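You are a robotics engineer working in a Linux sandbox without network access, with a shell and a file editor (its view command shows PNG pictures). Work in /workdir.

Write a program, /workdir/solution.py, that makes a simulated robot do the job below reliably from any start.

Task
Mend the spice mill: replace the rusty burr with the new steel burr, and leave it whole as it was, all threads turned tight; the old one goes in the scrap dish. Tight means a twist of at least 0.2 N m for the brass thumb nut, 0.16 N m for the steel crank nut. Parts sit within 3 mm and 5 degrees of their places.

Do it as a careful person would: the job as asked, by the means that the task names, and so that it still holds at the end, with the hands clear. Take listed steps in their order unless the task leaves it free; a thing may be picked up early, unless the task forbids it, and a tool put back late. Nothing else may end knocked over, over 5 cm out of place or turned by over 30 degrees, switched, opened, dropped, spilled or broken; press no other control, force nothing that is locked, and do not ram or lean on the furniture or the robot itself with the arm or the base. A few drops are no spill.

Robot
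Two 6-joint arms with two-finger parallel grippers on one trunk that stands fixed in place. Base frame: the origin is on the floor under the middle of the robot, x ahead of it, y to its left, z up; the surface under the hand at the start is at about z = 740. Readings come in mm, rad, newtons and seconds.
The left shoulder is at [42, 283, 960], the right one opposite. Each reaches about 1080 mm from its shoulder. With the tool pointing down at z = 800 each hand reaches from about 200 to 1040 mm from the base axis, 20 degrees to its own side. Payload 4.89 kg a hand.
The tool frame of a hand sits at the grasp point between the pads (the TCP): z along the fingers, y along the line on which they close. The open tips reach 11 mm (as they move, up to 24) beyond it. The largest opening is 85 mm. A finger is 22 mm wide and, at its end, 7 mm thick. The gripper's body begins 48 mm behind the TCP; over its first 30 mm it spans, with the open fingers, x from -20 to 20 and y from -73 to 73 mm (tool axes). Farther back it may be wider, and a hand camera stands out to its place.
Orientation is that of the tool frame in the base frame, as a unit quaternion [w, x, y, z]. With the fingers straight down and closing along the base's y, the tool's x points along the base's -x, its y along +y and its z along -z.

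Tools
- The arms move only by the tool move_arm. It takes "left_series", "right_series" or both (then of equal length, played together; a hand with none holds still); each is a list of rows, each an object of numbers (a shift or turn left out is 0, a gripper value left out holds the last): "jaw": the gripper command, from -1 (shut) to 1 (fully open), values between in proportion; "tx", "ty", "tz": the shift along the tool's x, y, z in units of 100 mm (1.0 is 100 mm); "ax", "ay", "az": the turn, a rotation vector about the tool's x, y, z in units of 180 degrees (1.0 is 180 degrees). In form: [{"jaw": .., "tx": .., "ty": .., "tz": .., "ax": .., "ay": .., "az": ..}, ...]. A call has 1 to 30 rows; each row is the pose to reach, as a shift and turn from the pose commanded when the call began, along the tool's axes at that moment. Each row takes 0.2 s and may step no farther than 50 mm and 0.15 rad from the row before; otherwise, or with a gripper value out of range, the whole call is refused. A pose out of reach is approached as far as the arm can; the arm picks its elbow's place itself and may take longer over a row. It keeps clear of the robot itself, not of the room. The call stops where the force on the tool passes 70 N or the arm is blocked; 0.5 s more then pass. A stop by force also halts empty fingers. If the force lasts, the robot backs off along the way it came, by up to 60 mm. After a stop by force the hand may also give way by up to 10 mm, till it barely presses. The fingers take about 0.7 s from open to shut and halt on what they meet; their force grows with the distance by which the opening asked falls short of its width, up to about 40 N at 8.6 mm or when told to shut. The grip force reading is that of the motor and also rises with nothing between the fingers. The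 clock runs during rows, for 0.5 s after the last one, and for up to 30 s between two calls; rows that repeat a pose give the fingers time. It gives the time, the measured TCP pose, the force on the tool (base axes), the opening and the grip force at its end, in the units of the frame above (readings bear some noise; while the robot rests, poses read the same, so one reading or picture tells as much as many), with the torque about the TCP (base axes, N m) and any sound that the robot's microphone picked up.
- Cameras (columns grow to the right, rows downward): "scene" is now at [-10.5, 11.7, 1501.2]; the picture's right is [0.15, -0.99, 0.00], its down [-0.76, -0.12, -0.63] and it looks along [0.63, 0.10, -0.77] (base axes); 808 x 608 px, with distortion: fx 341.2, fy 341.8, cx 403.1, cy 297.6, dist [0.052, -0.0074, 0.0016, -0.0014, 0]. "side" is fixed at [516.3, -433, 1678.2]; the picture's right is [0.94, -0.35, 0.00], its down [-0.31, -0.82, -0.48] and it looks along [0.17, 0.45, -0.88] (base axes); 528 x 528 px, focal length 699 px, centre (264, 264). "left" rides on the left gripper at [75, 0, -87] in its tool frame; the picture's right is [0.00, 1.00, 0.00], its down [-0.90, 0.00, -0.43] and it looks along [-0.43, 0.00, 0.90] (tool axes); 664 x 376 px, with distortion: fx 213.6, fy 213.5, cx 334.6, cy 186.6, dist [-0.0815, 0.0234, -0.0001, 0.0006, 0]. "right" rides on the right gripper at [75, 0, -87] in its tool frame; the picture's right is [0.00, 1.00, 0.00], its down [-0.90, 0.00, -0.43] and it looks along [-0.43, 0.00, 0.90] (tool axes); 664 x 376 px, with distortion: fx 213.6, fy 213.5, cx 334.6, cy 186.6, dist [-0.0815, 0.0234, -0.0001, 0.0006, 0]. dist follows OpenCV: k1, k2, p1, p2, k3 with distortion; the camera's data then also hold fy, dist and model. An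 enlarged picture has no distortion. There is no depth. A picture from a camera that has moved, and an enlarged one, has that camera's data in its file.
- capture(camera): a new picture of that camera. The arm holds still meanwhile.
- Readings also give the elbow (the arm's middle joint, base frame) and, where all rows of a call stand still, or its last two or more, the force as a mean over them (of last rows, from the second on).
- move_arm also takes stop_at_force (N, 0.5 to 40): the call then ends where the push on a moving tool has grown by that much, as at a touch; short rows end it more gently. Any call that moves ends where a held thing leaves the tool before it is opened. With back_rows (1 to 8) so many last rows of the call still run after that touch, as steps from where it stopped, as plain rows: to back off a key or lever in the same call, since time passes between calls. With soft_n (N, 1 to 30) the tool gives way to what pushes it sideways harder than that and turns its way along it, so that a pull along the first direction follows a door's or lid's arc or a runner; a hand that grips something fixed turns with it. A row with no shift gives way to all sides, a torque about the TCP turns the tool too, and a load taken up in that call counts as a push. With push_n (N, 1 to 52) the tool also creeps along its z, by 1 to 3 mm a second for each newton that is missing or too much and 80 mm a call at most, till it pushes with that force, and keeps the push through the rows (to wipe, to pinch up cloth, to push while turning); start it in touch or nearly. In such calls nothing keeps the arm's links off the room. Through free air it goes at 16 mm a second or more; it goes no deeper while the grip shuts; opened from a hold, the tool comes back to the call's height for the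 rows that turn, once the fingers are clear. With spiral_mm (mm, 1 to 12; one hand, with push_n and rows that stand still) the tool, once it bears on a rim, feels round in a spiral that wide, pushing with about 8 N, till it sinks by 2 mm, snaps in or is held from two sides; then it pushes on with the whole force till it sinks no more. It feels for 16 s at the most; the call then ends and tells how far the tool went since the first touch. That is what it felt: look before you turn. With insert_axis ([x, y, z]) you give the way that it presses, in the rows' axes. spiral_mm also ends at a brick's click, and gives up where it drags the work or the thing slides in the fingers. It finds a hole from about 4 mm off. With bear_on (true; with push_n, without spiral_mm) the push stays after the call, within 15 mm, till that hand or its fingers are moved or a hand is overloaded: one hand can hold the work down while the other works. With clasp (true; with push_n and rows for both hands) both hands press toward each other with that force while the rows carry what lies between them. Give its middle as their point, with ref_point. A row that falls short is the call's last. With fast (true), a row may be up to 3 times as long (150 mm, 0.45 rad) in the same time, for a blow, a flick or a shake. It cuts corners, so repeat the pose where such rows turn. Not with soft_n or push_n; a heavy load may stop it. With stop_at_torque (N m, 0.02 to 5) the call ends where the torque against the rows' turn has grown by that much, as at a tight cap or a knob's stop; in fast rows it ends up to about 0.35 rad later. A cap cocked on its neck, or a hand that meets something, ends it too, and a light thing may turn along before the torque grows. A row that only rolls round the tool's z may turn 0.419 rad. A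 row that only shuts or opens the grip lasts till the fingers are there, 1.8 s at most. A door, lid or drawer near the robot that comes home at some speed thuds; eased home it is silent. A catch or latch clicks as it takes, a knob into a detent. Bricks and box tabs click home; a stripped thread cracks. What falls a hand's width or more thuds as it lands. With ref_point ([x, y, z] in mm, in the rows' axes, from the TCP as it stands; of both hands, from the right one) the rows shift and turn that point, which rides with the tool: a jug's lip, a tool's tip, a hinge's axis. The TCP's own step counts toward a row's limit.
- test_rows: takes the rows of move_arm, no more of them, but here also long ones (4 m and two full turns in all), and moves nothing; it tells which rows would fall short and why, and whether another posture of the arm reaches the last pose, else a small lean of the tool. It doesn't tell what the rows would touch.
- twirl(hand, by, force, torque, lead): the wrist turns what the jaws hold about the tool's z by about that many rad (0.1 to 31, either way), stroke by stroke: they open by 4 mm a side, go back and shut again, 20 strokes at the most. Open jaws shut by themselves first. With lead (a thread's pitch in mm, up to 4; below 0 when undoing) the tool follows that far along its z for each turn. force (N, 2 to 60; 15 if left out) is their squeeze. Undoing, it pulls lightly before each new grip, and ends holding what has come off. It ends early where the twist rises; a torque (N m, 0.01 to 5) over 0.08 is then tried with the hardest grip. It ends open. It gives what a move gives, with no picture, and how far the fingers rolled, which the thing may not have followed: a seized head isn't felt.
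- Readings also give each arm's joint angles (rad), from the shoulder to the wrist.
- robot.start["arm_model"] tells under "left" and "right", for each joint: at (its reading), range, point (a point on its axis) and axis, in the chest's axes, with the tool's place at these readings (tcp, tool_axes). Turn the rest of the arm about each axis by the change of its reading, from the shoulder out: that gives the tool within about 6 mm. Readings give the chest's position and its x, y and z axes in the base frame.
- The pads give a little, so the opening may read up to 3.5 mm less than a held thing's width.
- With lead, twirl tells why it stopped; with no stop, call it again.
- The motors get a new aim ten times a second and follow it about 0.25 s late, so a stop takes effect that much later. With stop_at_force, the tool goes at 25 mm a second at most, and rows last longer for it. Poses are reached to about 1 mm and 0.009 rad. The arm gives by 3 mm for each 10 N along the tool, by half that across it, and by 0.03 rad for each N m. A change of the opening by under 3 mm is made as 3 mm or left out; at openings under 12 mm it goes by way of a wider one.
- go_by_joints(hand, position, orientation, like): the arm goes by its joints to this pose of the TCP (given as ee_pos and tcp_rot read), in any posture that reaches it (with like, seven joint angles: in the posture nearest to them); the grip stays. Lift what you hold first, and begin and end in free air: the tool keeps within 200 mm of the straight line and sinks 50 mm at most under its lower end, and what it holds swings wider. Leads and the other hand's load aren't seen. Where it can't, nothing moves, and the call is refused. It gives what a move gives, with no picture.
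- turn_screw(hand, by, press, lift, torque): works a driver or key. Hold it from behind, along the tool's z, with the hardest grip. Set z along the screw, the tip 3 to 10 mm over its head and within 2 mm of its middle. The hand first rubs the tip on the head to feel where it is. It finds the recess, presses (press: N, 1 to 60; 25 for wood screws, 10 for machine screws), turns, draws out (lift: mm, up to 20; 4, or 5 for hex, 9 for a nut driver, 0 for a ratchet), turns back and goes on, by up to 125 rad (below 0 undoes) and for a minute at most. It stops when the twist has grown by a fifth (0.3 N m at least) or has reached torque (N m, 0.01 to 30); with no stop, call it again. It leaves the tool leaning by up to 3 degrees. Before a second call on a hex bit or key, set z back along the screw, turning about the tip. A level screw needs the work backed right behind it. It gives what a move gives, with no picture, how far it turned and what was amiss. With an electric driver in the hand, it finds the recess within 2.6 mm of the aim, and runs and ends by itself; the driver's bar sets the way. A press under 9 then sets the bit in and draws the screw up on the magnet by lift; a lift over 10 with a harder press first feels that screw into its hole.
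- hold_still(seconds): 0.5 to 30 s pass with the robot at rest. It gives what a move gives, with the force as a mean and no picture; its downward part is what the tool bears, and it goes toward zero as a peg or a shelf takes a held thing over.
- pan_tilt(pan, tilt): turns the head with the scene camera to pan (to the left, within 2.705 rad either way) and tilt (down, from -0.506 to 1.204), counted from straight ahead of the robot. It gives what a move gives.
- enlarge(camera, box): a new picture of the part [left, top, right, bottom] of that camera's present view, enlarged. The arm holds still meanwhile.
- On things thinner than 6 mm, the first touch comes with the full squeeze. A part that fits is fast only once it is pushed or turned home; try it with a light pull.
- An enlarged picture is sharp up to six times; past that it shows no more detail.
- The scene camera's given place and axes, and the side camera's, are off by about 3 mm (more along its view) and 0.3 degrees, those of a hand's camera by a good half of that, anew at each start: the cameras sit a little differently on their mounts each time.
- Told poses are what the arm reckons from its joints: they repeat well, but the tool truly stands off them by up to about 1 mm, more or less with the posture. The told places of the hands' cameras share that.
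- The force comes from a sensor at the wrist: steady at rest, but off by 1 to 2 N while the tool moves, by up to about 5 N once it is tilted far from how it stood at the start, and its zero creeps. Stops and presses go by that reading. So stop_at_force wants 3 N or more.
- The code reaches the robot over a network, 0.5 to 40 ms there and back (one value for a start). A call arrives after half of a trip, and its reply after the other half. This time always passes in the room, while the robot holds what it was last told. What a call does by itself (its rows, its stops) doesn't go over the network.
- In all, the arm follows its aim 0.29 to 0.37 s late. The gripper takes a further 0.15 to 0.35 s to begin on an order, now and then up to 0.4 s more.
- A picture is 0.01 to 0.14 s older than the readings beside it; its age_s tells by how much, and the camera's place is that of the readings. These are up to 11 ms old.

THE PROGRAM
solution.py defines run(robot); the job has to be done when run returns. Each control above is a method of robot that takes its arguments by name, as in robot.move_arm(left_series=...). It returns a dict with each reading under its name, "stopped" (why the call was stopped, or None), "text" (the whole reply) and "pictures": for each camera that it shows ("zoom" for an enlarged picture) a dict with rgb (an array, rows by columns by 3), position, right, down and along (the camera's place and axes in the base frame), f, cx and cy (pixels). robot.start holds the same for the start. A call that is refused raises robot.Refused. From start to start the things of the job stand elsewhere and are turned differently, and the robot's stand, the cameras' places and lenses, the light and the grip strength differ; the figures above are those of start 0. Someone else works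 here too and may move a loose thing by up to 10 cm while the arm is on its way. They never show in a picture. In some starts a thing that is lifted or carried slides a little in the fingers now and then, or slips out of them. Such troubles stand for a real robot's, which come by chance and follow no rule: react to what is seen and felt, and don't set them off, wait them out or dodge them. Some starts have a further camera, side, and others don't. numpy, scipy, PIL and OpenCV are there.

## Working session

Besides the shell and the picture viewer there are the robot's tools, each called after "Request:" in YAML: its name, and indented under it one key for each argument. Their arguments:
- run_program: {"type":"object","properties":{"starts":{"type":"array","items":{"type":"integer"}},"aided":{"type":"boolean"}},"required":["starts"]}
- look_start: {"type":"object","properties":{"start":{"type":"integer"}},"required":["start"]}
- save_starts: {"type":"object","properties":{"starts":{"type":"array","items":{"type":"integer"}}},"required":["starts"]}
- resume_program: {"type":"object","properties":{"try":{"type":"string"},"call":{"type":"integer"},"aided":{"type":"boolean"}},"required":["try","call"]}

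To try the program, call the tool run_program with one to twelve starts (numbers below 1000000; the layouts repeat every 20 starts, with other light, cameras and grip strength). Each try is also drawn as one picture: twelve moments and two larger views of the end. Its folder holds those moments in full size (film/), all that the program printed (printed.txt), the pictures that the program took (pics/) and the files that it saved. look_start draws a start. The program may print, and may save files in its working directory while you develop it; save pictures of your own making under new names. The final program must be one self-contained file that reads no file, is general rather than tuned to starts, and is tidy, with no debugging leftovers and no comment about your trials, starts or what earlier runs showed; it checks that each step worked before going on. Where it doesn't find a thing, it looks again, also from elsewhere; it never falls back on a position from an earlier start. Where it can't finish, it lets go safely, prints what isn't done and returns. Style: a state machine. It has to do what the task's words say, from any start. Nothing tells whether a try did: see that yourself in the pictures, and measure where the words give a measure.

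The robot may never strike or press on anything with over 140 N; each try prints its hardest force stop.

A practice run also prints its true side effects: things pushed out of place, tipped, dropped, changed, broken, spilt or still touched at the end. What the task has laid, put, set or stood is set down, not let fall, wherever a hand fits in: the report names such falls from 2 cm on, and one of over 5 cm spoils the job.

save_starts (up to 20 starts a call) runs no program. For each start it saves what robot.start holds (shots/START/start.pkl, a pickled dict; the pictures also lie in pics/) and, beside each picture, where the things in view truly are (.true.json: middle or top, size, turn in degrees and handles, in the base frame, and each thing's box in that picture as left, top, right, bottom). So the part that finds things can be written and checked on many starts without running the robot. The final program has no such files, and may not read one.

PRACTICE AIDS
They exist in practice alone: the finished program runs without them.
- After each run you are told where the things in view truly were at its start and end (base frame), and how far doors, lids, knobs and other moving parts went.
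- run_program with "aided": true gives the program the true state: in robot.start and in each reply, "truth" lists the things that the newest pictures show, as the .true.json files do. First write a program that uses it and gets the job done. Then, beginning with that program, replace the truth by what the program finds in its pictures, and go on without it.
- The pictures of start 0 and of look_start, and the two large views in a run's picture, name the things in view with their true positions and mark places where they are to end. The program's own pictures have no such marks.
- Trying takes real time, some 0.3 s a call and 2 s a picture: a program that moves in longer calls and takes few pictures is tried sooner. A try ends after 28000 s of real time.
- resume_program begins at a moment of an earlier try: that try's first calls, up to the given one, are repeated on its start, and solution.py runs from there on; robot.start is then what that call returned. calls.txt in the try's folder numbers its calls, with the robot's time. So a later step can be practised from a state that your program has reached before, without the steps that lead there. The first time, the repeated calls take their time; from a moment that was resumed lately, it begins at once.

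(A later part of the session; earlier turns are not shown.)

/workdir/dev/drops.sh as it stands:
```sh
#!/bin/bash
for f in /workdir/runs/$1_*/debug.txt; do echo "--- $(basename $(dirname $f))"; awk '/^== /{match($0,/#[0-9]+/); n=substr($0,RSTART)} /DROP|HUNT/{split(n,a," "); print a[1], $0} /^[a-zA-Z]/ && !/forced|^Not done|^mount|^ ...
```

Request:
run_program:
  starts: [63,64,65,66,67,68,69,70,71,72,73,74]

```text
start 63: the program ran to its end; ended at 920 s after 355 calls; force stops 0; side effects: none; picture: runs/040_start63/film.png
truly, at the start (base frame, mm): wooden spice mill middle [620.0, 241.0, 836.0], turned -67.0 degrees; steel burr middle [668.0, 515.0, 786.0], turned 79.0 degrees; copper hopper middle [620.0, 241.0, 873.0], turned -22.0 degrees; mill crank middle [606.0, 205.0, 925.0], turned -112.0 degrees; brass thumb nut middle [544.0, 272.0, 853.0], turned -67.0 degrees; brass thumb nut middle [696.0, 211.0, 853.0], turned -67.0 degrees; steel crank nut middle [620.0, 241.0, 927.0], turned -67.0 degrees; rusty burr middle [620.0, 241.0, 880.0], turned -112.0 degrees; spice scrap top [641.0, 27.0, 744.0], turned -116.0 degrees
truly, at the end (base frame, mm): wooden spice mill middle [621.0, 243.0, 836.0], turned -67.0 degrees; steel burr middle [621.0, 244.0, 880.0], turned -112.0 degrees; copper hopper middle [622.0, 243.0, 873.0], turned -22.0 degrees; mill crank middle [607.0, 207.0, 925.0], turned -112.0 degrees; brass thumb nut middle [545.0, 274.0, 853.0], turned -134.0 degrees; brass thumb nut middle [697.0, 212.0, 853.0], turned -124.0 degrees; steel crank nut middle [621.0, 243.0, 927.0], turned -175.0 degrees; rusty burr middle [639.0, 23.0, 782.0], turned 52.0 degrees; spice scrap top [641.0, 27.0, 744.0], turned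 -116.0 degrees
truly, parts that move: spice mill drawer slides from 0 (shut) to 70 (open) mm: 0 at the start, 0 to 0 on the way, 0 at the end
#296 steel crank nut: it slipped out of the fingers
#355 The mill is mended.
#355 END real 1566s sim 920s

start 64: the program ran to its end; ended at 1029 s after 387 calls; force stops 0; side effects: none; picture: runs/040_start64/film.png
truly, at the start (base frame, mm): wooden spice mill middle [512.0, 100.0, 836.0], turned -102.0 degrees; steel burr middle [679.0, 406.0, 786.0], turned 111.0 degrees; copper hopper middle [512.0, 100.0, 873.0], turned -57.0 degrees; mill crank middle [479.0, 78.0, 925.0], turned -147.0 degrees; brass thumb nut middle [467.0, 168.0, 853.0], turned -102.0 degrees; brass thumb nut middle [557.0, 31.0, 853.0], turned -102.0 degrees; steel crank nut middle [512.0, 100.0, 927.0], turned -102.0 degrees; rusty burr middle [512.0, 100.0, 880.0], turned -147.0 degrees; spice scrap top [722.0, -65.0, 744.0], turned -61.0 degrees; spice mill drawer middle [488.0, 105.0, 774.0], slid to 0.0 (shut 0.0, open 70.0); scrap dish middle [722.0, -65.0, 752.0], turned -61.0 degrees
truly, at the end (base frame, mm): wooden spice mill middle [514.0, 100.0, 836.0], turned -102.0 degrees; steel burr middle [514.0, 100.0, 880.0], turned -147.0 degrees; copper hopper middle [514.0, 100.0, 873.0], turned -57.0 degrees; mill crank middle [482.0, 79.0, 925.0], turned -146.0 degrees; brass thumb nut middle [469.0, 169.0, 853.0], turned 166.0 degrees; brass thumb nut middle [559.0, 32.0, 853.0], turned -155.0 degrees; steel crank nut middle [514.0, 100.0, 927.0], turned 171.0 degrees; rusty burr middle [725.0, -64.0, 782.0], turned 40.0 degrees; spice scrap top [722.0, -65.0, 744.0], turned -61.0 degrees
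truly, parts that move: spice mill drawer slides from 0 (shut) to 70 (open) mm: 0 at the start, 0 to 0 on the way, 0 at the end
#192 hopper: the fingers shut to 0 mm, not on the part
#221 hopper: it slipped out of the fingers
#387 The mill is mended.
#387 END real 1757s sim 1029s

start 65: the program ran to its end; ended at 839 s after 327 calls; force stops 0; side effects: none; picture: runs/040_start65/film.png
truly, at the start (base frame, mm): wooden spice mill middle [531.0, 49.0, 836.0], turned -66.0 degrees; steel burr middle [686.0, 281.0, 782.0], turned -130.0 degrees; copper hopper middle [531.0, 49.0, 873.0], turned -21.0 degrees; mill crank middle [517.0, 13.0, 925.0], turned -111.0 degrees; brass thumb nut middle [454.0, 79.0, 853.0], turned -66.0 degrees; brass thumb nut middle [607.0, 20.0, 853.0], turned -66.0 degrees; steel crank nut middle [531.0, 49.0, 927.0], turned -66.0 degrees; rusty burr middle [531.0, 49.0, 880.0], turned -111.0 degrees; spice scrap top [649.0, -164.0, 744.0], turned -125.0 degrees; scrap dish middle [649.0, -164.0, 752.0], turned -125.0 degrees; spice mill drawer middle [509.0, 39.0, 774.0], slid to 0.0 (shut 0.0, open 70.0); spare part board middle [687.0, 358.0, 750.0], turned -103.0 degrees
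truly, at the end (base frame, mm): wooden spice mill middle [531.0, 49.0, 836.0], turned -66.0 degrees; steel burr middle [532.0, 49.0, 880.0], turned 158.0 degrees; copper hopper middle [531.0, 50.0, 873.0], turned -21.0 degrees; mill crank middle [518.0, 13.0, 925.0], turned -112.0 degrees; brass thumb nut middle [455.0, 79.0, 853.0], turned -104.0 degrees; brass thumb nut middle [608.0, 20.0, 853.0], turned -110.0 degrees; steel crank nut middle [531.0, 49.0, 927.0], turned 156.0 degrees; rusty burr middle [644.0, -165.0, 782.0], turned -24.0 degrees; spice scrap top [649.0, -164.0, 744.0], turned -125.0 degrees
truly, parts that move: spice mill drawer slides from 0 (shut) to 70 (open) mm: 0 at the start, 0 to 0 on the way, 0 at the end
#327 The mill is mended.
#327 END real 1494s sim 839s

start 66: the program ran to its end; ended at 981 s after 391 calls; force stops 0; side effects: none; picture: runs/040_start66/film.png
truly, at the start (base frame, mm): wooden spice mill middle [434.0, 55.0, 836.0], turned -124.0 degrees; steel burr middle [707.0, 353.0, 753.0], turned -100.0 degrees; copper hopper middle [434.0, 55.0, 873.0], turned -79.0 degrees; mill crank middle [396.0, 47.0, 925.0], turned -169.0 degrees; brass thumb nut middle [418.0, 135.0, 853.0], turned -124.0 degrees; brass thumb nut middle [450.0, -26.0, 853.0], turned -124.0 degrees; steel crank nut middle [434.0, 55.0, 927.0], turned -124.0 degrees; rusty burr middle [434.0, 55.0, 880.0], turned -169.0 degrees; spice scrap top [600.0, -156.0, 744.0], turned -68.0 degrees; scrap dish middle [600.0, -156.0, 752.0], turned -68.0 degrees
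truly, at the end (base frame, mm): wooden spice mill middle [434.0, 55.0, 836.0], turned -124.0 degrees; steel burr middle [433.0, 56.0, 880.0], turned 10.0 degrees; copper hopper middle [434.0, 55.0, 873.0], turned -79.0 degrees; mill crank middle [395.0, 49.0, 925.0], turned -170.0 degrees; brass thumb nut middle [418.0, 136.0, 853.0], turned -136.0 degrees; brass thumb nut middle [450.0, -25.0, 853.0], turned -180.0 degrees; steel crank nut middle [434.0, 55.0, 927.0], turned -174.0 degrees; rusty burr middle [601.0, -158.0, 782.0], turned -9.0 degrees; spice scrap top [600.0, -156.0, 744.0], turned -68.0 degrees; striped t-shirt middle [674.0, 676.0, 771.0], its own corners (two of the hem, then the upper outer ends) [[708.0, 648.0, 742.0], [650.0, 659.0, 741.0], [588.0, 644.0, 741.0], [722.0, 713.0, 741.0]], the middle of its top edge [610.0, 695.0, 759.0], 20% lying open
truly, parts that move: spice mill drawer slides from 0 (shut) to 70 (open) mm: 0 at the start, 0 to 0 on the way, 0 at the end
#235 brass thumb nut: the fingers shut to 0 mm, not on the part
#391 The mill is mended.
#391 END real 1642s sim 981s

start 67: the program ran to its end; ended at 885 s after 340 calls; force stops 0; side effects: none; picture: runs/040_start67/film.png
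truly, at the start (base frame, mm): wooden spice mill middle [477.0, 116.0, 836.0], turned -151.0 degrees; steel burr middle [681.0, 408.0, 786.0], turned -46.0 degrees; copper hopper middle [477.0, 116.0, 873.0], turned -106.0 degrees; mill crank middle [440.0, 127.0, 925.0], turned 164.0 degrees; brass thumb nut middle [500.0, 195.0, 853.0], turned -151.0 degrees; brass thumb nut middle [454.0, 37.0, 853.0], turned -151.0 degrees; steel crank nut middle [477.0, 116.0, 927.0], turned -151.0 degrees; rusty burr middle [477.0, 116.0, 880.0], turned 164.0 degrees; spice scrap top [683.0, -100.0, 744.0], turned -86.0 degrees; spice mill drawer middle [465.0, 137.0, 774.0], slid to 0.0 (shut 0.0, open 70.0)
truly, at the end (base frame, mm): wooden spice mill middle [479.0, 115.0, 836.0], turned -151.0 degrees; steel burr middle [480.0, 115.0, 880.0], turned -17.0 degrees; copper hopper middle [479.0, 114.0, 873.0], turned -106.0 degrees; mill crank middle [443.0, 126.0, 925.0], turned 164.0 degrees; brass thumb nut middle [502.0, 194.0, 853.0], turned 161.0 degrees; brass thumb nut middle [457.0, 36.0, 853.0], turned 146.0 degrees; steel crank nut middle [479.0, 115.0, 927.0], turned 141.0 degrees; rusty burr middle [684.0, -98.0, 782.0], turned 63.0 degrees; spice scrap top [683.0, -100.0, 744.0], turned -86.0 degrees
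truly, parts that move: spice mill drawer slides from 0 (shut) to 70 (open) mm: 0 at the start, 0 to 0 on the way, 0 at the end
#340 The mill is mended.
#340 END real 1505s sim 885s

start 68: the program ran to its end; ended at 872 s after 335 calls; force stops 0; side effects: none; picture: runs/040_start68/film.png
truly, at the start (base frame, mm): wooden spice mill middle [601.0, 231.0, 836.0], turned -98.0 degrees; steel burr middle [544.0, 519.0, 778.0], turned -140.0 degrees; copper hopper middle [601.0, 231.0, 873.0], turned -53.0 degrees; mill crank middle [570.0, 208.0, 925.0], turned -143.0 degrees; brass thumb nut middle [551.0, 297.0, 853.0], turned -98.0 degrees; brass thumb nut middle [651.0, 166.0, 853.0], turned -98.0 degrees; steel crank nut middle [601.0, 231.0, 927.0], turned -98.0 degrees; rusty burr middle [601.0, 231.0, 880.0], turned -143.0 degrees; spice scrap top [638.0, -32.0, 744.0], turned -99.0 degrees
truly, at the end (base frame, mm): wooden spice mill middle [600.0, 231.0, 836.0], turned -98.0 degrees; steel burr middle [600.0, 230.0, 880.0], turned 127.0 degrees; copper hopper middle [601.0, 231.0, 873.0], turned -53.0 degrees; mill crank middle [569.0, 207.0, 925.0], turned -143.0 degrees; brass thumb nut middle [551.0, 297.0, 853.0], turned -172.0 degrees; brass thumb nut middle [649.0, 165.0, 853.0], turned 146.0 degrees; steel crank nut middle [600.0, 231.0, 927.0], turned -178.0 degrees; rusty burr middle [643.0, -35.0, 782.0], turned -88.0 degrees; spice scrap top [638.0, -32.0, 744.0], turned -99.0 degrees
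truly, parts that move: spice mill drawer slides from 0 (shut) to 70 (open) mm: 0 at the start, 0 to 0 on the way, 0 at the end
#335 The mill is mended.
#335 END real 1512s sim 872s

start 69: the program ran to its end; ended at 828 s after 322 calls; force stops 0; side effects: none; picture: runs/040_start69/film.png
truly, at the start (base frame, mm): wooden spice mill middle [432.0, 5.0, 836.0], turned -116.0 degrees; steel burr middle [608.0, 369.0, 778.0], turned -11.0 degrees; copper hopper middle [432.0, 5.0, 873.0], turned -71.0 degrees; mill crank middle [396.0, -8.0, 925.0], turned -161.0 degrees; brass thumb nut middle [406.0, 83.0, 853.0], turned -116.0 degrees; brass thumb nut middle [459.0, -72.0, 853.0], turned -116.0 degrees; steel crank nut middle [432.0, 5.0, 927.0], turned -116.0 degrees; rusty burr middle [432.0, 5.0, 880.0], turned -161.0 degrees; spice scrap top [558.0, -203.0, 744.0], turned -93.0 degrees; scrap dish middle [558.0, -203.0, 752.0], turned -93.0 degrees; spare part board middle [574.0, 233.0, 750.0], turned -55.0 degrees; spice mill drawer middle [411.0, 16.0, 774.0], slid to 0.0 (shut 0.0, open 70.0); spice mill leaflet middle [799.0, 31.0, 873.0], turned -101.0 degrees
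truly, at the end (base frame, mm): wooden spice mill middle [432.0, 6.0, 836.0], turned -116.0 degrees; steel burr middle [433.0, 6.0, 880.0], turned 109.0 degrees; copper hopper middle [433.0, 6.0, 873.0], turned -71.0 degrees; mill crank middle [396.0, -7.0, 925.0], turned -161.0 degrees; brass thumb nut middle [406.0, 83.0, 853.0], turned 126.0 degrees; brass thumb nut middle [459.0, -72.0, 853.0], turned -137.0 degrees; steel crank nut middle [432.0, 6.0, 927.0], turned 173.0 degrees; rusty burr middle [561.0, -206.0, 782.0], turned 32.0 degrees; spice scrap top [558.0, -203.0, 744.0], turned -93.0 degrees; striped t-shirt middle [624.0, 626.0, 771.0], its own corners (two of the hem, then the upper outer ends) [[658.0, 598.0, 742.0], [600.0, 609.0, 741.0], [538.0, 594.0, 741.0], [672.0, 663.0, 741.0]], the middle of its top edge [560.0, 645.0, 759.0], 20% lying open
truly, parts that move: spice mill drawer slides from 0 (shut) to 70 (open) mm: 0 at the start, 0 to 0 on the way, 0 at the end
#322 The mill is mended.
#322 END real 1403s sim 828s

start 70: the program ran to its end; ended at 852 s after 333 calls; force stops 0; side effects: none; picture: runs/040_start70/film.png
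truly, at the start (base frame, mm): wooden spice mill middle [626.0, 115.0, 836.0], turned -137.0 degrees; steel burr middle [649.0, 474.0, 786.0], turned 121.0 degrees; copper hopper middle [626.0, 115.0, 873.0], turned -92.0 degrees; mill crank middle [587.0, 117.0, 925.0], turned 178.0 degrees; brass thumb nut middle [629.0, 197.0, 853.0], turned -137.0 degrees; brass thumb nut middle [623.0, 33.0, 853.0], turned -137.0 degrees; steel crank nut middle [626.0, 115.0, 927.0], turned -137.0 degrees; rusty burr middle [626.0, 115.0, 880.0], turned 178.0 degrees; spice scrap top [673.0, -90.0, 744.0], turned -99.0 degrees; spice mill drawer middle [610.0, 133.0, 774.0], slid to 0.0 (shut 0.0, open 70.0); spare part board middle [618.0, 442.0, 750.0], turned -68.0 degrees
truly, at the end (base frame, mm): wooden spice mill middle [626.0, 116.0, 836.0], turned -137.0 degrees; steel burr middle [626.0, 116.0, 880.0], turned 177.0 degrees; copper hopper middle [626.0, 116.0, 873.0], turned -92.0 degrees; mill crank middle [587.0, 119.0, 925.0], turned 177.0 degrees; brass thumb nut middle [629.0, 198.0, 853.0], turned 154.0 degrees; brass thumb nut middle [623.0, 34.0, 853.0], turned 137.0 degrees; steel crank nut middle [626.0, 116.0, 927.0], turned 175.0 degrees; rusty burr middle [675.0, -92.0, 782.0], turned 84.0 degrees; spice scrap top [673.0, -90.0, 744.0], turned -99.0 degrees; spare part board middle [618.0, 442.0, 750.0], turned -68.0 degrees
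truly, parts that move: spice mill drawer slides from 0 (shut) to 70 (open) mm: 0 at the start, 0 to 0 on the way, 0 at the end
#333 The mill is mended.
#333 END real 1524s sim 852s

start 71: the program ran to its end; ended at 875 s after 337 calls; force stops 0; side effects: none; picture: runs/040_start71/film.png
truly, at the start (base frame, mm): wooden spice mill middle [480.0, -1.0, 836.0], turned -116.0 degrees; steel burr middle [624.0, 373.0, 786.0], turned 69.0 degrees; copper hopper middle [480.0, -1.0, 873.0], turned -71.0 degrees; mill crank middle [444.0, -14.0, 925.0], turned -161.0 degrees; brass thumb nut middle [454.0, 76.0, 853.0], turned -116.0 degrees; brass thumb nut middle [507.0, -79.0, 853.0], turned -116.0 degrees; steel crank nut middle [480.0, -1.0, 927.0], turned -116.0 degrees; rusty burr middle [480.0, -1.0, 880.0], turned -161.0 degrees; spice scrap top [648.0, -153.0, 744.0], turned -90.0 degrees; scrap dish middle [648.0, -153.0, 752.0], turned -90.0 degrees; spice mill drawer middle [459.0, 9.0, 774.0], slid to 0.0 (shut 0.0, open 70.0); spare part board middle [626.0, 314.0, 750.0], turned -116.0 degrees; spice mill leaflet middle [861.0, 0.0, 873.0], turned -94.0 degrees
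truly, at the end (base frame, mm): wooden spice mill middle [477.0, -2.0, 836.0], turned -119.0 degrees; steel burr middle [476.0, -1.0, 880.0], turned -166.0 degrees; copper hopper middle [476.0, -2.0, 873.0], turned -74.0 degrees; mill crank middle [439.0, -11.0, 925.0], turned -166.0 degrees; brass thumb nut middle [453.0, 77.0, 853.0], turned -147.0 degrees; brass thumb nut middle [500.0, -80.0, 853.0], turned -174.0 degrees; steel crank nut middle [477.0, -2.0, 927.0], turned -165.0 degrees; rusty burr middle [647.0, -156.0, 782.0], turned 34.0 degrees; spice scrap top [648.0, -153.0, 744.0], turned -90.0 degrees
truly, parts that move: spice mill drawer slides from 0 (shut) to 70 (open) mm: 0 at the start, 0 to 0 on the way, 0 at the end
#337 The mill is mended.
#337 END real 1533s sim 875s

start 72: the program ran to its end; ended at 823 s after 327 calls; force stops 0; side effects: none; picture: runs/040_start72/film.png
truly, at the start (base frame, mm): wooden spice mill middle [427.0, 118.0, 836.0], turned -97.0 degrees; steel burr middle [523.0, 328.0, 786.0], turned 159.0 degrees; copper hopper middle [427.0, 118.0, 873.0], turned -52.0 degrees; mill crank middle [397.0, 94.0, 925.0], turned -142.0 degrees; brass thumb nut middle [376.0, 183.0, 853.0], turned -97.0 degrees; brass thumb nut middle [478.0, 54.0, 853.0], turned -97.0 degrees; steel crank nut middle [427.0, 118.0, 927.0], turned -97.0 degrees; rusty burr middle [427.0, 118.0, 880.0], turned -142.0 degrees; spice scrap top [554.0, -60.0, 744.0], turned -94.0 degrees; scrap dish middle [554.0, -60.0, 752.0], turned -94.0 degrees; spice mill drawer middle [403.0, 121.0, 774.0], slid to 0.0 (shut 0.0, open 70.0)
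truly, at the end (base frame, mm): wooden spice mill middle [427.0, 117.0, 836.0], turned -97.0 degrees; steel burr middle [426.0, 117.0, 880.0], turned -52.0 degrees; copper hopper middle [427.0, 117.0, 873.0], turned -52.0 degrees; mill crank middle [396.0, 93.0, 925.0], turned -142.0 degrees; brass thumb nut middle [376.0, 182.0, 853.0], turned -148.0 degrees; brass thumb nut middle [477.0, 53.0, 853.0], turned -105.0 degrees; steel crank nut middle [427.0, 117.0, 927.0], turned -164.0 degrees; rusty burr middle [556.0, -61.0, 782.0], turned 53.0 degrees; spice scrap top [554.0, -60.0, 744.0], turned -94.0 degrees; striped t-shirt middle [624.0, 726.0, 771.0], its own corners (two of the hem, then the upper outer ends) [[658.0, 698.0, 742.0], [600.0, 709.0, 741.0], [538.0, 694.0, 741.0], [672.0, 763.0, 741.0]], the middle of its top edge [560.0, 745.0, 759.0], 20% lying open
truly, parts that move: spice mill drawer slides from 0 (shut) to 70 (open) mm: 0 at the start, 0 to 0 on the way, 0 at the end
#327 The mill is mended.
#327 END real 1490s sim 823s

start 73: the program ran to its end; ended at 846 s after 326 calls; force stops 0; side effects: none; picture: runs/040_start73/film.png
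truly, at the start (base frame, mm): wooden spice mill middle [368.0, 77.0, 836.0], turned -126.0 degrees; steel burr middle [491.0, 376.0, 786.0], turned -145.0 degrees; copper hopper middle [368.0, 77.0, 873.0], turned -81.0 degrees; mill crank middle [329.0, 71.0, 925.0], turned -171.0 degrees; brass thumb nut middle [355.0, 158.0, 853.0], turned -126.0 degrees; brass thumb nut middle [380.0, -4.0, 853.0], turned -126.0 degrees; steel crank nut middle [368.0, 77.0, 927.0], turned -126.0 degrees; rusty burr middle [368.0, 77.0, 880.0], turned -171.0 degrees; spice scrap top [479.0, -132.0, 744.0], turned -63.0 degrees; scrap dish middle [479.0, -132.0, 752.0], turned -63.0 degrees; spice mill drawer middle [348.0, 91.0, 774.0], slid to 0.0 (shut 0.0, open 70.0); spare part board middle [492.0, 338.0, 750.0], turned -100.0 degrees
truly, at the end (base frame, mm): wooden spice mill middle [369.0, 78.0, 836.0], turned -126.0 degrees; steel burr middle [370.0, 78.0, 880.0], turned 9.0 degrees; copper hopper middle [369.0, 77.0, 873.0], turned -81.0 degrees; mill crank middle [331.0, 71.0, 925.0], turned -171.0 degrees; brass thumb nut middle [357.0, 159.0, 853.0], turned -145.0 degrees; brass thumb nut middle [381.0, -4.0, 853.0], turned 178.0 degrees; steel crank nut middle [369.0, 78.0, 927.0], turned -176.0 degrees; rusty burr middle [477.0, -137.0, 782.0], turned -29.0 degrees; spice scrap top [479.0, -132.0, 744.0], turned -63.0 degrees; striped t-shirt middle [574.0, 676.0, 771.0], its own corners (two of the hem, then the upper outer ends) [[608.0, 648.0, 742.0], [550.0, 659.0, 741.0], [488.0, 644.0, 741.0], [622.0, 713.0, 741.0]], the middle of its top edge [510.0, 695.0, 759.0], 20% lying open
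truly, parts that move: spice mill drawer slides from 0 (shut) to 70 (open) mm: 0 at the start, 0 to 0 on the way, 0 at the end
#326 The mill is mended.
#326 END real 1503s sim 846s

start 74: the program ran to its end; ended at 832 s after 325 calls; force stops 0; side effects: none; picture: runs/040_start74/film.png
truly, at the start (base frame, mm): wooden spice mill middle [362.0, 219.0, 836.0], turned -83.0 degrees; steel burr middle [558.0, 327.0, 786.0], turned -30.0 degrees; copper hopper middle [362.0, 219.0, 873.0], turned -38.0 degrees; mill crank middle [339.0, 188.0, 925.0], turned -128.0 degrees; brass thumb nut middle [298.0, 269.0, 853.0], turned -83.0 degrees; brass thumb nut middle [427.0, 169.0, 853.0], turned -83.0 degrees; steel crank nut middle [362.0, 219.0, 927.0], turned -83.0 degrees; rusty burr middle [362.0, 219.0, 880.0], turned -128.0 degrees; spice scrap top [550.0, -209.0, 744.0], turned -64.0 degrees; striped t-shirt middle [624.0, 626.0, 771.0], its own corners (two of the hem, then the upper outer ends) [[658.0, 598.0, 742.0], [600.0, 609.0, 741.0], [538.0, 594.0, 741.0], [672.0, 663.0, 741.0]], the middle of its top edge [560.0, 645.0, 759.0], 20% lying open; spare part board middle [527.0, 303.0, 750.0], turned -77.0 degrees
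truly, at the end (base frame, mm): wooden spice mill middle [363.0, 217.0, 836.0], turned -84.0 degrees; steel burr middle [364.0, 217.0, 880.0], turned -129.0 degrees; copper hopper middle [363.0, 217.0, 873.0], turned -39.0 degrees; mill crank middle [339.0, 187.0, 925.0], turned -129.0 degrees; brass thumb nut middle [299.0, 268.0, 853.0], turned -138.0 degrees; brass thumb nut middle [427.0, 166.0, 853.0], turned -153.0 degrees; steel crank nut middle [363.0, 217.0, 927.0], turned -154.0 degrees; rusty burr middle [549.0, -210.0, 782.0], turned -54.0 degrees; spice scrap top [550.0, -209.0, 744.0], turned -64.0 degrees; striped t-shirt middle [624.0, 626.0, 771.0], its own corners (two of the hem, then the upper outer ends) [[658.0, 598.0, 742.0], [600.0, 609.0, 741.0], [538.0, 594.0, 741.0], [672.0, 663.0, 741.0]], the middle of its top edge [560.0, 645.0, 759.0], 20% lying open
truly, parts that move: spice mill drawer slides from 0 (shut) to 70 (open) mm: 0 at the start, 0 to 0 on the way, 0 at the end
#325 The mill is mended.
#325 END real 1527s sim 832s
```

```bash
cd /workdir; dev/drops.sh 040 170 | head -70; python3 dev/stats.py 040 | tail -30
```

```text
--- 040_start63
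 ! steel nut: it slipped out of the fingers
#298 HUNT steel nut 32s (535.7 439.4 740.0 y-20.5 t0.0) middle [536 439 747] mill [622 245] TRUE []
 ! The mill is mended.
--- 040_start64
 ! hopper: the fingers shut to 0 mm, not on the part
#194 HUNT hopper 59s (572.2 -216.8 740.0 y169.2 t0.0) middle [ 572 -217 771] mill [514 100] TRUE []
 ! hopper: it slipped out of the fingers
#223 HUNT hopper 43s (583.2 -191.9 740.0 y167.8 t0.0) middle [ 583 -192 771] mill [514 100] TRUE []
 ! The mill is mended.
--- 040_start65
 ! The mill is mended.
--- 040_start66
#177 HUNT steel burr 6s (682.5 136.0 759.1 y168.0 t97.9) middle [678 101 759] mill [433 55] TRUE []
 ! brass nut: the fingers shut to 0 mm, not on the part
#237 HUNT brass nut 42s (396.6 -248.9 740.0 y29.3 t0.0) middle [ 397 -249 748] mill [433 56] TRUE []
 ! The mill is mended.
--- 040_start67
 ! The mill is mended.
--- 040_start68
 ! The mill is mended.
--- 040_start69
 ! The mill is mended.
--- 040_start70
 ! The mill is mended.
--- 040_start71
 ! The mill is mended.
--- 040_start72
 ! The mill is mended.
--- 040_start73
 ! The mill is mended.
--- 040_start74
 ! The mill is mended.
040_start63 spirals 1 wiggles 0 {'RECOVER': 1, 'LOCATE': 1} APP 13 med {'MILL': 0.74, 'held': 0.7, 'DISH': 0.81} minheld 0.63
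     steel cra#49 [-0.2 -1.  -2.6] [-0.  0.  0.]
     crank#68 [-0.4  1.3  2.2] [-0. -5.  1.]
     hopper#142 [0.8 1.5 2.4] [-0. -0. -2.]
     crank#279 [2.4 0.6 0.2] [-0.  1. -1.]
    ! steel crank nut: it slipped out of the fingers
040_start64 spirals 1 wiggles 0 {'RECOVER': 2, 'LOCATE': 2} APP 14 med {'MILL': 0.78, 'held': 0.77, 'DISH': 0.86} minheld 0.7
     steel cra#50 [-0.3  0.1 -2.8] [ 0.  0. -0.]
     brass thu#99 [-0.4 -0.4 -2.4] [-0.  0.  0.]
     crank#331 [ 2.4  0.6 -1.2] [ 0. -3. -0.]
    ! hopper: the fingers shut to 0 mm, not on the part
    ! hopper: it slipped out of the fingers
040_start65 spirals 2 wiggles 0 {} APP 12 med {'MILL': 0.79, 'held': 0.82, 'DISH': 0.78} minheld 0.63
     hopper#185 [0.7 0.7 3.3] [ -0.   0. -10.]
040_start66 spirals 1 wiggles 0 {'LOCATE': 2, 'RECOVER': 1} APP 15 med {'MILL': 0.77, 'held': 0.79, 'DISH': 0.6} minheld 0.69
     brass thu#127 [0.  0.6 3.5] [0. 0. 0.]
    ! brass thumb nut: the fingers shut to 0 mm, not on the part
040_start67 spirals 4 wiggles 1 {} APP 12 med {'MILL': 0.75, 'held': 0.75, 'DISH': 0.59} minheld 0.63
040_start68 spirals 1 wiggles 0 {} APP 12 med {'MILL': 0.76, 'held': 0.79, 'DISH': 0.75} minheld 0.67
     brass thu#125 [ 0.  -0.5  2.2] [-0.  0. -0.]
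040_start69 spirals 0 wiggles 0 {} APP 12 med {'MILL': 0.79, 'held': 0.8, 'DISH': 0.92} minheld 0.74
040_start70 spirals 1 wiggles 0 {} APP 12 med {'MILL': 0.78, 'held': 0.81, 'DISH': 0.78} minheld 0.63
     crank#65 [ 0.7 -0.1 -0.7] [  1. -10.  -6.]
     brass thu#126 [-0.2  0.4  2.3] [ 0.  0. -0.]
040_start71 spirals 0 wiggles 0 {} APP 12 med {'MILL': 0.73, 'held': 0.74, 'DISH': 0.91} minheld 0.66
     brass thu#127 [0.  0.8 4. ] [ 0.  0. -0.]
     hopper#144 [-1.6  1.   3.7] [ 0. -1.  4.]
040_start72 spirals 1 wiggles 0 {} APP 12 med {'MILL': 0.8, 'held': 0.81, 'DISH': 0.62} minheld 0.71
040_start73 spirals 1 wiggles 0 {} APP 12 med {'MILL': 0.76, 'held': 0.77, 'DISH': 0.85} minheld 0.67
040_start74 spirals 1 wiggles 0 {} APP 12 med {'MILL': 0.76, 'held': 0.81, 'DISH': 0.86} minheld 0.64
```

View /workdir/runs/040_start64/film.png

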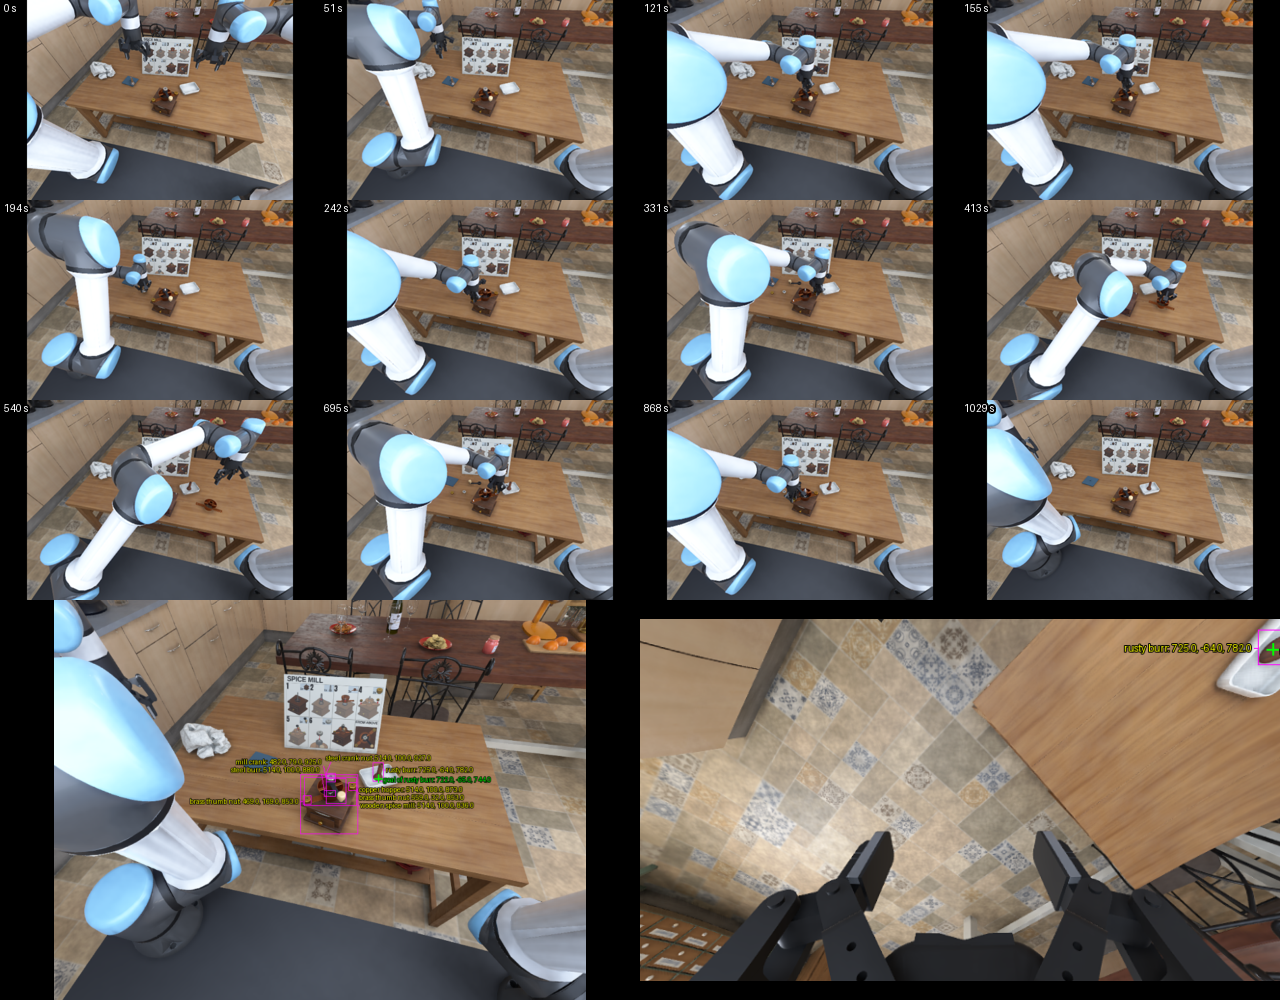

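```bash
cd /workdir && cat dev/parts/10_geometry.py dev/parts/20_models.py
```

```text
"""Mends the spice mill: takes it apart, swaps the rusty burr for the steel one and builds it up again.

Things are found by fitting the edges of simple solid models to pictures. Poses are 4 x 4 matrices,
in millimetres and radians.
"""

import math
from contextlib import suppress
from dataclasses import dataclass
from enum import Enum, auto
from functools import cached_property
from itertools import islice, product

import cv2
import numpy as np
from scipy import ndimage
from scipy.spatial.transform import Rotation

TABLE_Z = 740.0
UP = np.array([0.0, 0.0, 1.0])


# ---------------------------------------------------------------- poses

def pose(x=0.0, y=0.0, z=0.0, yaw=0.0, pitch=0.0, roll=0.0):
    """A 4 x 4 pose that rolls about x, pitches about y, yaws about z and shifts."""
    result = np.eye(4)
    result[:3, :3] = Rotation.from_euler("ZYX", [yaw, pitch, roll]).as_matrix()
    result[:3, 3] = x, y, z
    return result


def twist(shift, turn):
    """The pose with this shift and this rotation vector."""
    result = pose(*shift)
    result[:3, :3] = Rotation.from_rotvec(turn).as_matrix()
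    return result


def rotation(frame):
    """The same turn without the shift."""
    return twist(np.zeros(3), turn_of(frame))


def raised(frame, height):
    return pose(z=height) @ frame


def turn_of(frame):
    return Rotation.from_matrix(frame[:3, :3]).as_rotvec()


def inverse(frame):
    return np.linalg.inv(frame)


def carry(frame, points):
    return np.asarray(points) @ frame[:3, :3].T + frame[:3, 3]


def yaw_of(frame):
    return math.atan2(frame[1, 0], frame[0, 0])


def tilt_of(frame):
    return math.acos(np.clip(frame[2, 2], -1, 1))


def apart(first, second):
    """Level distance between two poses."""
    return float(np.linalg.norm(first[:2, 3] - second[:2, 3]))


def wrap(angle, period=math.tau):
    return (angle + period / 2) % period - period / 2


def unit(vectors):
    return vectors / np.maximum(np.linalg.norm(vectors, axis=-1, keepdims=True), 1e-9)


def limited(vector, length):
    return vector * min(1.0, length / max(np.linalg.norm(vector), 1e-9))


def spread(length, step, least=1):
    """Evenly spaced fractions of a length, about one for each step."""
    count = max(least, round(length / step))
    return (np.arange(count) + 0.5) / count


def line(start, end, step):
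    """Points along a straight edge, each with the edge's direction."""
    way = np.subtract(end, start)
    points = start + spread(np.linalg.norm(way), step)[:, None] * way
    return np.hstack([points, np.broadcast_to(unit(way), points.shape)])


# ---------------------------------------------------------------- solids

class Solid:
    """A piece of a model. Its weight tells how far its edges can be trusted in a picture."""

    @cached_property
    def points(self):
        """Points all over its edges."""
        return np.vstack([self.edges(1e4 * UP, 7.0), self.edges(np.array([1e4, 0, 0]), 21.0)])[:, :3]


class Block(Solid):
    """A box, given by its spans or half widths."""

    def __init__(self, x, y, z, weight=1.0):
        spans = [(-span, span) if np.isscalar(span) else span for span in (x, y, z)]
        self.low, self.high = np.array(spans, float).T
        self.weight = weight

    def edges(self, eye, step):
        corners = np.array([np.where(side, self.high, self.low) for side in np.ndindex(2, 2, 2)])
        return np.vstack([line(corners[k], corners[k | bit], step)
                          for k in range(8) for bit in (1, 2, 4) if not k & bit])

    def hides(self, points, rays, lengths):
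        rays = np.where(np.abs(rays) < 1e-9, 1e-9, rays)
        near, far = (self.low + 0.2 - points) / rays, (self.high - 0.2 - points) / rays
        enter, leave = np.maximum(np.minimum(near, far).max(1), 0), np.maximum(near, far).min(1)
        return ((self.high - self.low).min() > 0.4) & (enter < leave) & (enter < lengths)

    def distance(self, points):
        outside = np.maximum(self.low - points, points - self.high)
        return np.linalg.norm(np.maximum(outside, 0), axis=1) + np.minimum(outside.max(1), 0)


class Lathe(Solid):
    """A closed profile of (radius, height) corners, turned about z."""

    def __init__(self, *profile, weight=1.0):
        self.start = np.array(profile, float)
        self.way = np.roll(self.start, -1, axis=0) - self.start
        self.normal = unit(self.way[:, ::-1] * [1, -1])
        self.level = (self.normal * self.start).sum(1)
        self.weight = weight

    def edges(self, eye, step):
        found = [np.empty((0, 6))]
        off_axis, bearing = math.hypot(eye[0], eye[1]), math.atan2(eye[1], eye[0])
        for (r, z), (dr, dz), (nr, nz), level in zip(self.start, self.way, self.normal, self.level):
            if r > 0:
                angle = math.tau * spread(math.tau * r, step, least=8)
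                c, s = np.cos(angle), np.sin(angle)
                found.append(np.column_stack([r * c, r * s, 0 * c + z, -s, c, 0 * c]))
            if r + dr + r > 0 and abs(level - nz * eye[2]) < abs(nr) * off_axis:
                half = math.acos((level - nz * eye[2]) / (nr * off_axis))
                for angle in (bearing - half, bearing + half):
                    out = np.array([math.cos(angle), math.sin(angle), 0])
                    found.append(line(r * out + z * UP, (r + dr) * out + (z + dz) * UP, step))
        return np.vstack(found)

    def hides(self, points, rays, lengths):
        (x, y, z), (dx, dy, dz) = points.T[..., None], rays.T[..., None]
        nr, nz = self.normal.T
        rest = self.level - nz * z
        a = nr ** 2 * (dx * dx + dy * dy) - (nz * dz) ** 2
        b = nr ** 2 * (x * dx + y * dy) + rest * nz * dz
        square = b * b - a * (nr ** 2 * (x * x + y * y) - rest ** 2)
        root = np.sqrt(np.maximum(square, 0))
        t = (np.stack([root, -root]) - b) / np.where(np.abs(a) < 1e-9, 1e-9, a)
        dr = np.hypot(x + t * dx, y + t * dy) - self.start[:, 0]
        dh = z + t * dz - self.start[:, 1]
        along = (dr * self.way[:, 0] + dh * self.way[:, 1]) / (self.way ** 2).sum(1)
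        on_face = (np.abs(dr * nr + dh * nz) < 1e-3) & (along >= 0) & (along <= 1)
        return (on_face & (t > 0.5) & (t < lengths[:, None])).any((0, 2))

    def distance(self, points):
        offset = np.column_stack([np.hypot(points[:, 0], points[:, 1]), points[:, 2]])[:, None] - self.start
        along = np.clip((offset * self.way).sum(2) / (self.way ** 2).sum(1), 0, 1)
        return np.linalg.norm(offset - along[..., None] * self.way, axis=2).min(1)


def ring(inner, outer, low, high, weight=1.0):
    return Lathe((inner, low), (outer, low), (outer, high), (inner, high), weight=weight)


def shape(*items):
    """A shape is a list of (solid, pose); a bare solid stands at the origin."""
    return [item if isinstance(item, tuple) else (item, np.eye(4)) for item in items]


def placed(solids, frame):
    return [(solid, frame @ own) for solid, own in solids]


def points_on(solids):
    return np.vstack([carry(own, solid.points) for solid, own in solids])


def lowest(solids):
    return points_on(solids)[:, 2].min()


def distance_to(solids, points):
    """How far each point is from the nearest solid."""
    gaps = [solid.distance((points - own[:3, 3]) @ own[:3, :3]) for solid, own in solids]
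    return np.min(gaps, axis=0) if gaps else np.full(len(points), np.inf)


def gap(first, second, enough=30.0):
    """The least distance between two sets of placed solids, up to what is enough."""
    least = enough
    for solids, others in ((first, second), (second, first)):
        points = points_on(others)
        for solid, own in solids:
            local = (points - own[:3, 3]) @ own[:3, :3]
            near = (local > solid.points.min(0) - enough) & (local < solid.points.max(0) + enough)
            least = solid.distance(local[near.all(1)]).min(initial=least)
    return least


def resting(solids, up=UP):
    """The pose of a shape that lies over the origin on a level top, with this direction of its own up."""
    axis = np.cross(up, UP) if abs(up[2]) < 0.999 else np.array([1.0, 0, 0])
    turned = twist(np.zeros(3), unit(axis) * math.acos(np.clip(unit(np.asarray(up))[2], -1, 1)))
    points = points_on(placed(solids, turned))
    middle = (points.min(0) + points.max(0)) / 2
    return pose(-middle[0], -middle[1], -points[:, 2].min()) @ turned


def hidden(solids, points, eye):
    """Which points can't be seen from the eye."""
    result = np.zeros(len(points), bool)
    rays, lengths = unit(eye - points), np.linalg.norm(eye - points, axis=1)
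    for solid, own in solids:
        rest = ~result
        local = (points[rest] - own[:3, 3]) @ own[:3, :3]
        result[rest] = solid.hides(local, rays[rest] @ own[:3, :3], lengths[rest])
    return result


# ---------------------------------------------------------------- the things of the job
# Millimetres, with z up from each thing's foot. The mill's studs and the hopper's tabs lie along y.

STUD_Y = 82.3
PLATE_TOP, STUD_TOP, SPINDLE_TOP = 102.0, 117.0, 193.0
CASE = pose(yaw=math.pi / 4)
WELL = pose(x=20, z=122, pitch=-1.88)      # the middle of a nut that stands on its rim and leans on the burr

MILL = shape(
    (Block(72.3, 72.3, (2, 9), 0.2), CASE),
    (Block(65.0, 65.0, (9, 93), 0.0), CASE),
    (Block(74.9, 74.9, (93, 100), 0.5), CASE),
    (Block(70.0, 70.0, (93, 102), 0.0), CASE),
    ring(20.9, 26.6, 102, 108.9),
    Lathe((0, 102), (4, 102), (4, 192), (0, 193)),
    *[(Lathe((0, 102), (3, 102), (3, 116), (0, 117)), pose(y=y)) for y in (-STUD_Y, STUD_Y)])

BURR = shape(
    Lathe((4.6, 0), (18.5, 0), (11.2, 22), (4.6, 22), weight=0.4),
    Lathe((4.6, 22), (9.5, 22), (9.5, 66.6), (4.6, 66.6), weight=0.7),
    Block(6.35, 6.35, (66.6, 77), 1.5),
    ring(0, 4.6, 76.9, 77, 1.0))

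HOPPER = shape(
    Lathe((27.5, 0), (30, 0), (30, 12), (43, 45.5), (41.1, 45.5), (27.5, 12)),
    ring(10.1, 15.1, 38, 63),
    *[(solid, pose(yaw=yaw)) for yaw in (0, math.pi) for solid in (
        Block(5, (14, 40), (38, 41.4), 0.5),
        Block(11, (28, 93), (0, 2.5)))],
    *[(ring(0, 3.8, 2.4, 2.5, 0.5), pose(y=y)) for y in (-STUD_Y, STUD_Y)])

CRANK = shape(
    ring(0, 15.7, 0, 11),
    Block(6.62, 6.62, (0, 0.1)),
    Block(6.62, 6.62, (10.9, 11)),
    Block((14, 87.7), 6.8, (0.3, 4.1)),
    (Lathe((0, 4), (7, 4), (7, 10.5), (13, 19), (12.5, 31.5), (9.5, 36), (0, 36), weight=0.4), pose(x=80)))
CRANK_HUB = shape(ring(7.3, 15.7, 0, 11))

STEEL_NUT = shape(ring(4.2, 13.2, 4, 14), ring(8, 13.8, 4.6, 13.4, 0.3), ring(4.2, 9.8, 0, 4, 0.6))
BRASS_NUT = shape(ring(3.2, 12.2, 3.6, 16), ring(8, 12.8, 4.6, 15.4, 0.3), ring(3.2, 9.1, 0, 3.6, 0.6))

DISH_FLOOR = 4.0
DISH = shape(
    Block(66, 46, (0, DISH_FLOOR), 0.0),
    *[(solid, pose(yaw=side * math.pi / 2)) for side, (half, out) in enumerate([(70, 50), (50, 70)] * 2)
      for solid in (Block(half - 12, (out, out + 0.01), (25, 25.01), 0.25),
                    Block(half - 14, (out - 2, out - 1.99), (1, 1.01), 0.12),
                    Block(half - 3, (out - 4, out - 2.5), (0, 24.5), 0.0))])

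BOARD = shape(Block(55, 50, (0, 7.5)), ring(0, 3.5, 8, 20, 0.5))

LEAFLET = shape((Block(212, 0.5, (0, 303)), pose(y=-90, roll=-0.524)), Block(212, (-90, 100), (0, 1), 0.5))


# The hand, in the tool frame.

LENS = np.array([75.0, 0.0, -87.0])
HAND_BACK = shape(Block((38, 97), 24, (-112, -70)), *[ring(0, 45, z - 50, z) for z in (-80, -160, -240)])
WRIST_JOINT = Block(50, 50, 50)
FINGER_SOLIDS = 6               # the fingers come first among the hand's solids


def tip_reach(opening):
    """How far the finger tips stand beyond the TCP."""
    return float(np.interp(opening, [0, 30, 60, 85], [24.5, 23.5, 19, 11]))


def gripper(opening):
    """Fingers and palm at this opening."""
    tip, pad = tip_reach(opening), opening / 2
    finger = (Block(11, (pad, pad + 7), (tip - 38, tip)),
              Block(13, (pad + 5, pad + 16), (tip - 46, tip - 11)),
              Block(19, (max(pad - 5, 0), pad + 30), (-78, tip - 38)))
    return shape(*[(solid, pose(yaw=yaw)) for yaw in (0, math.pi) for solid in finger],
                 Block(20, 45, (-78, -48)))
```

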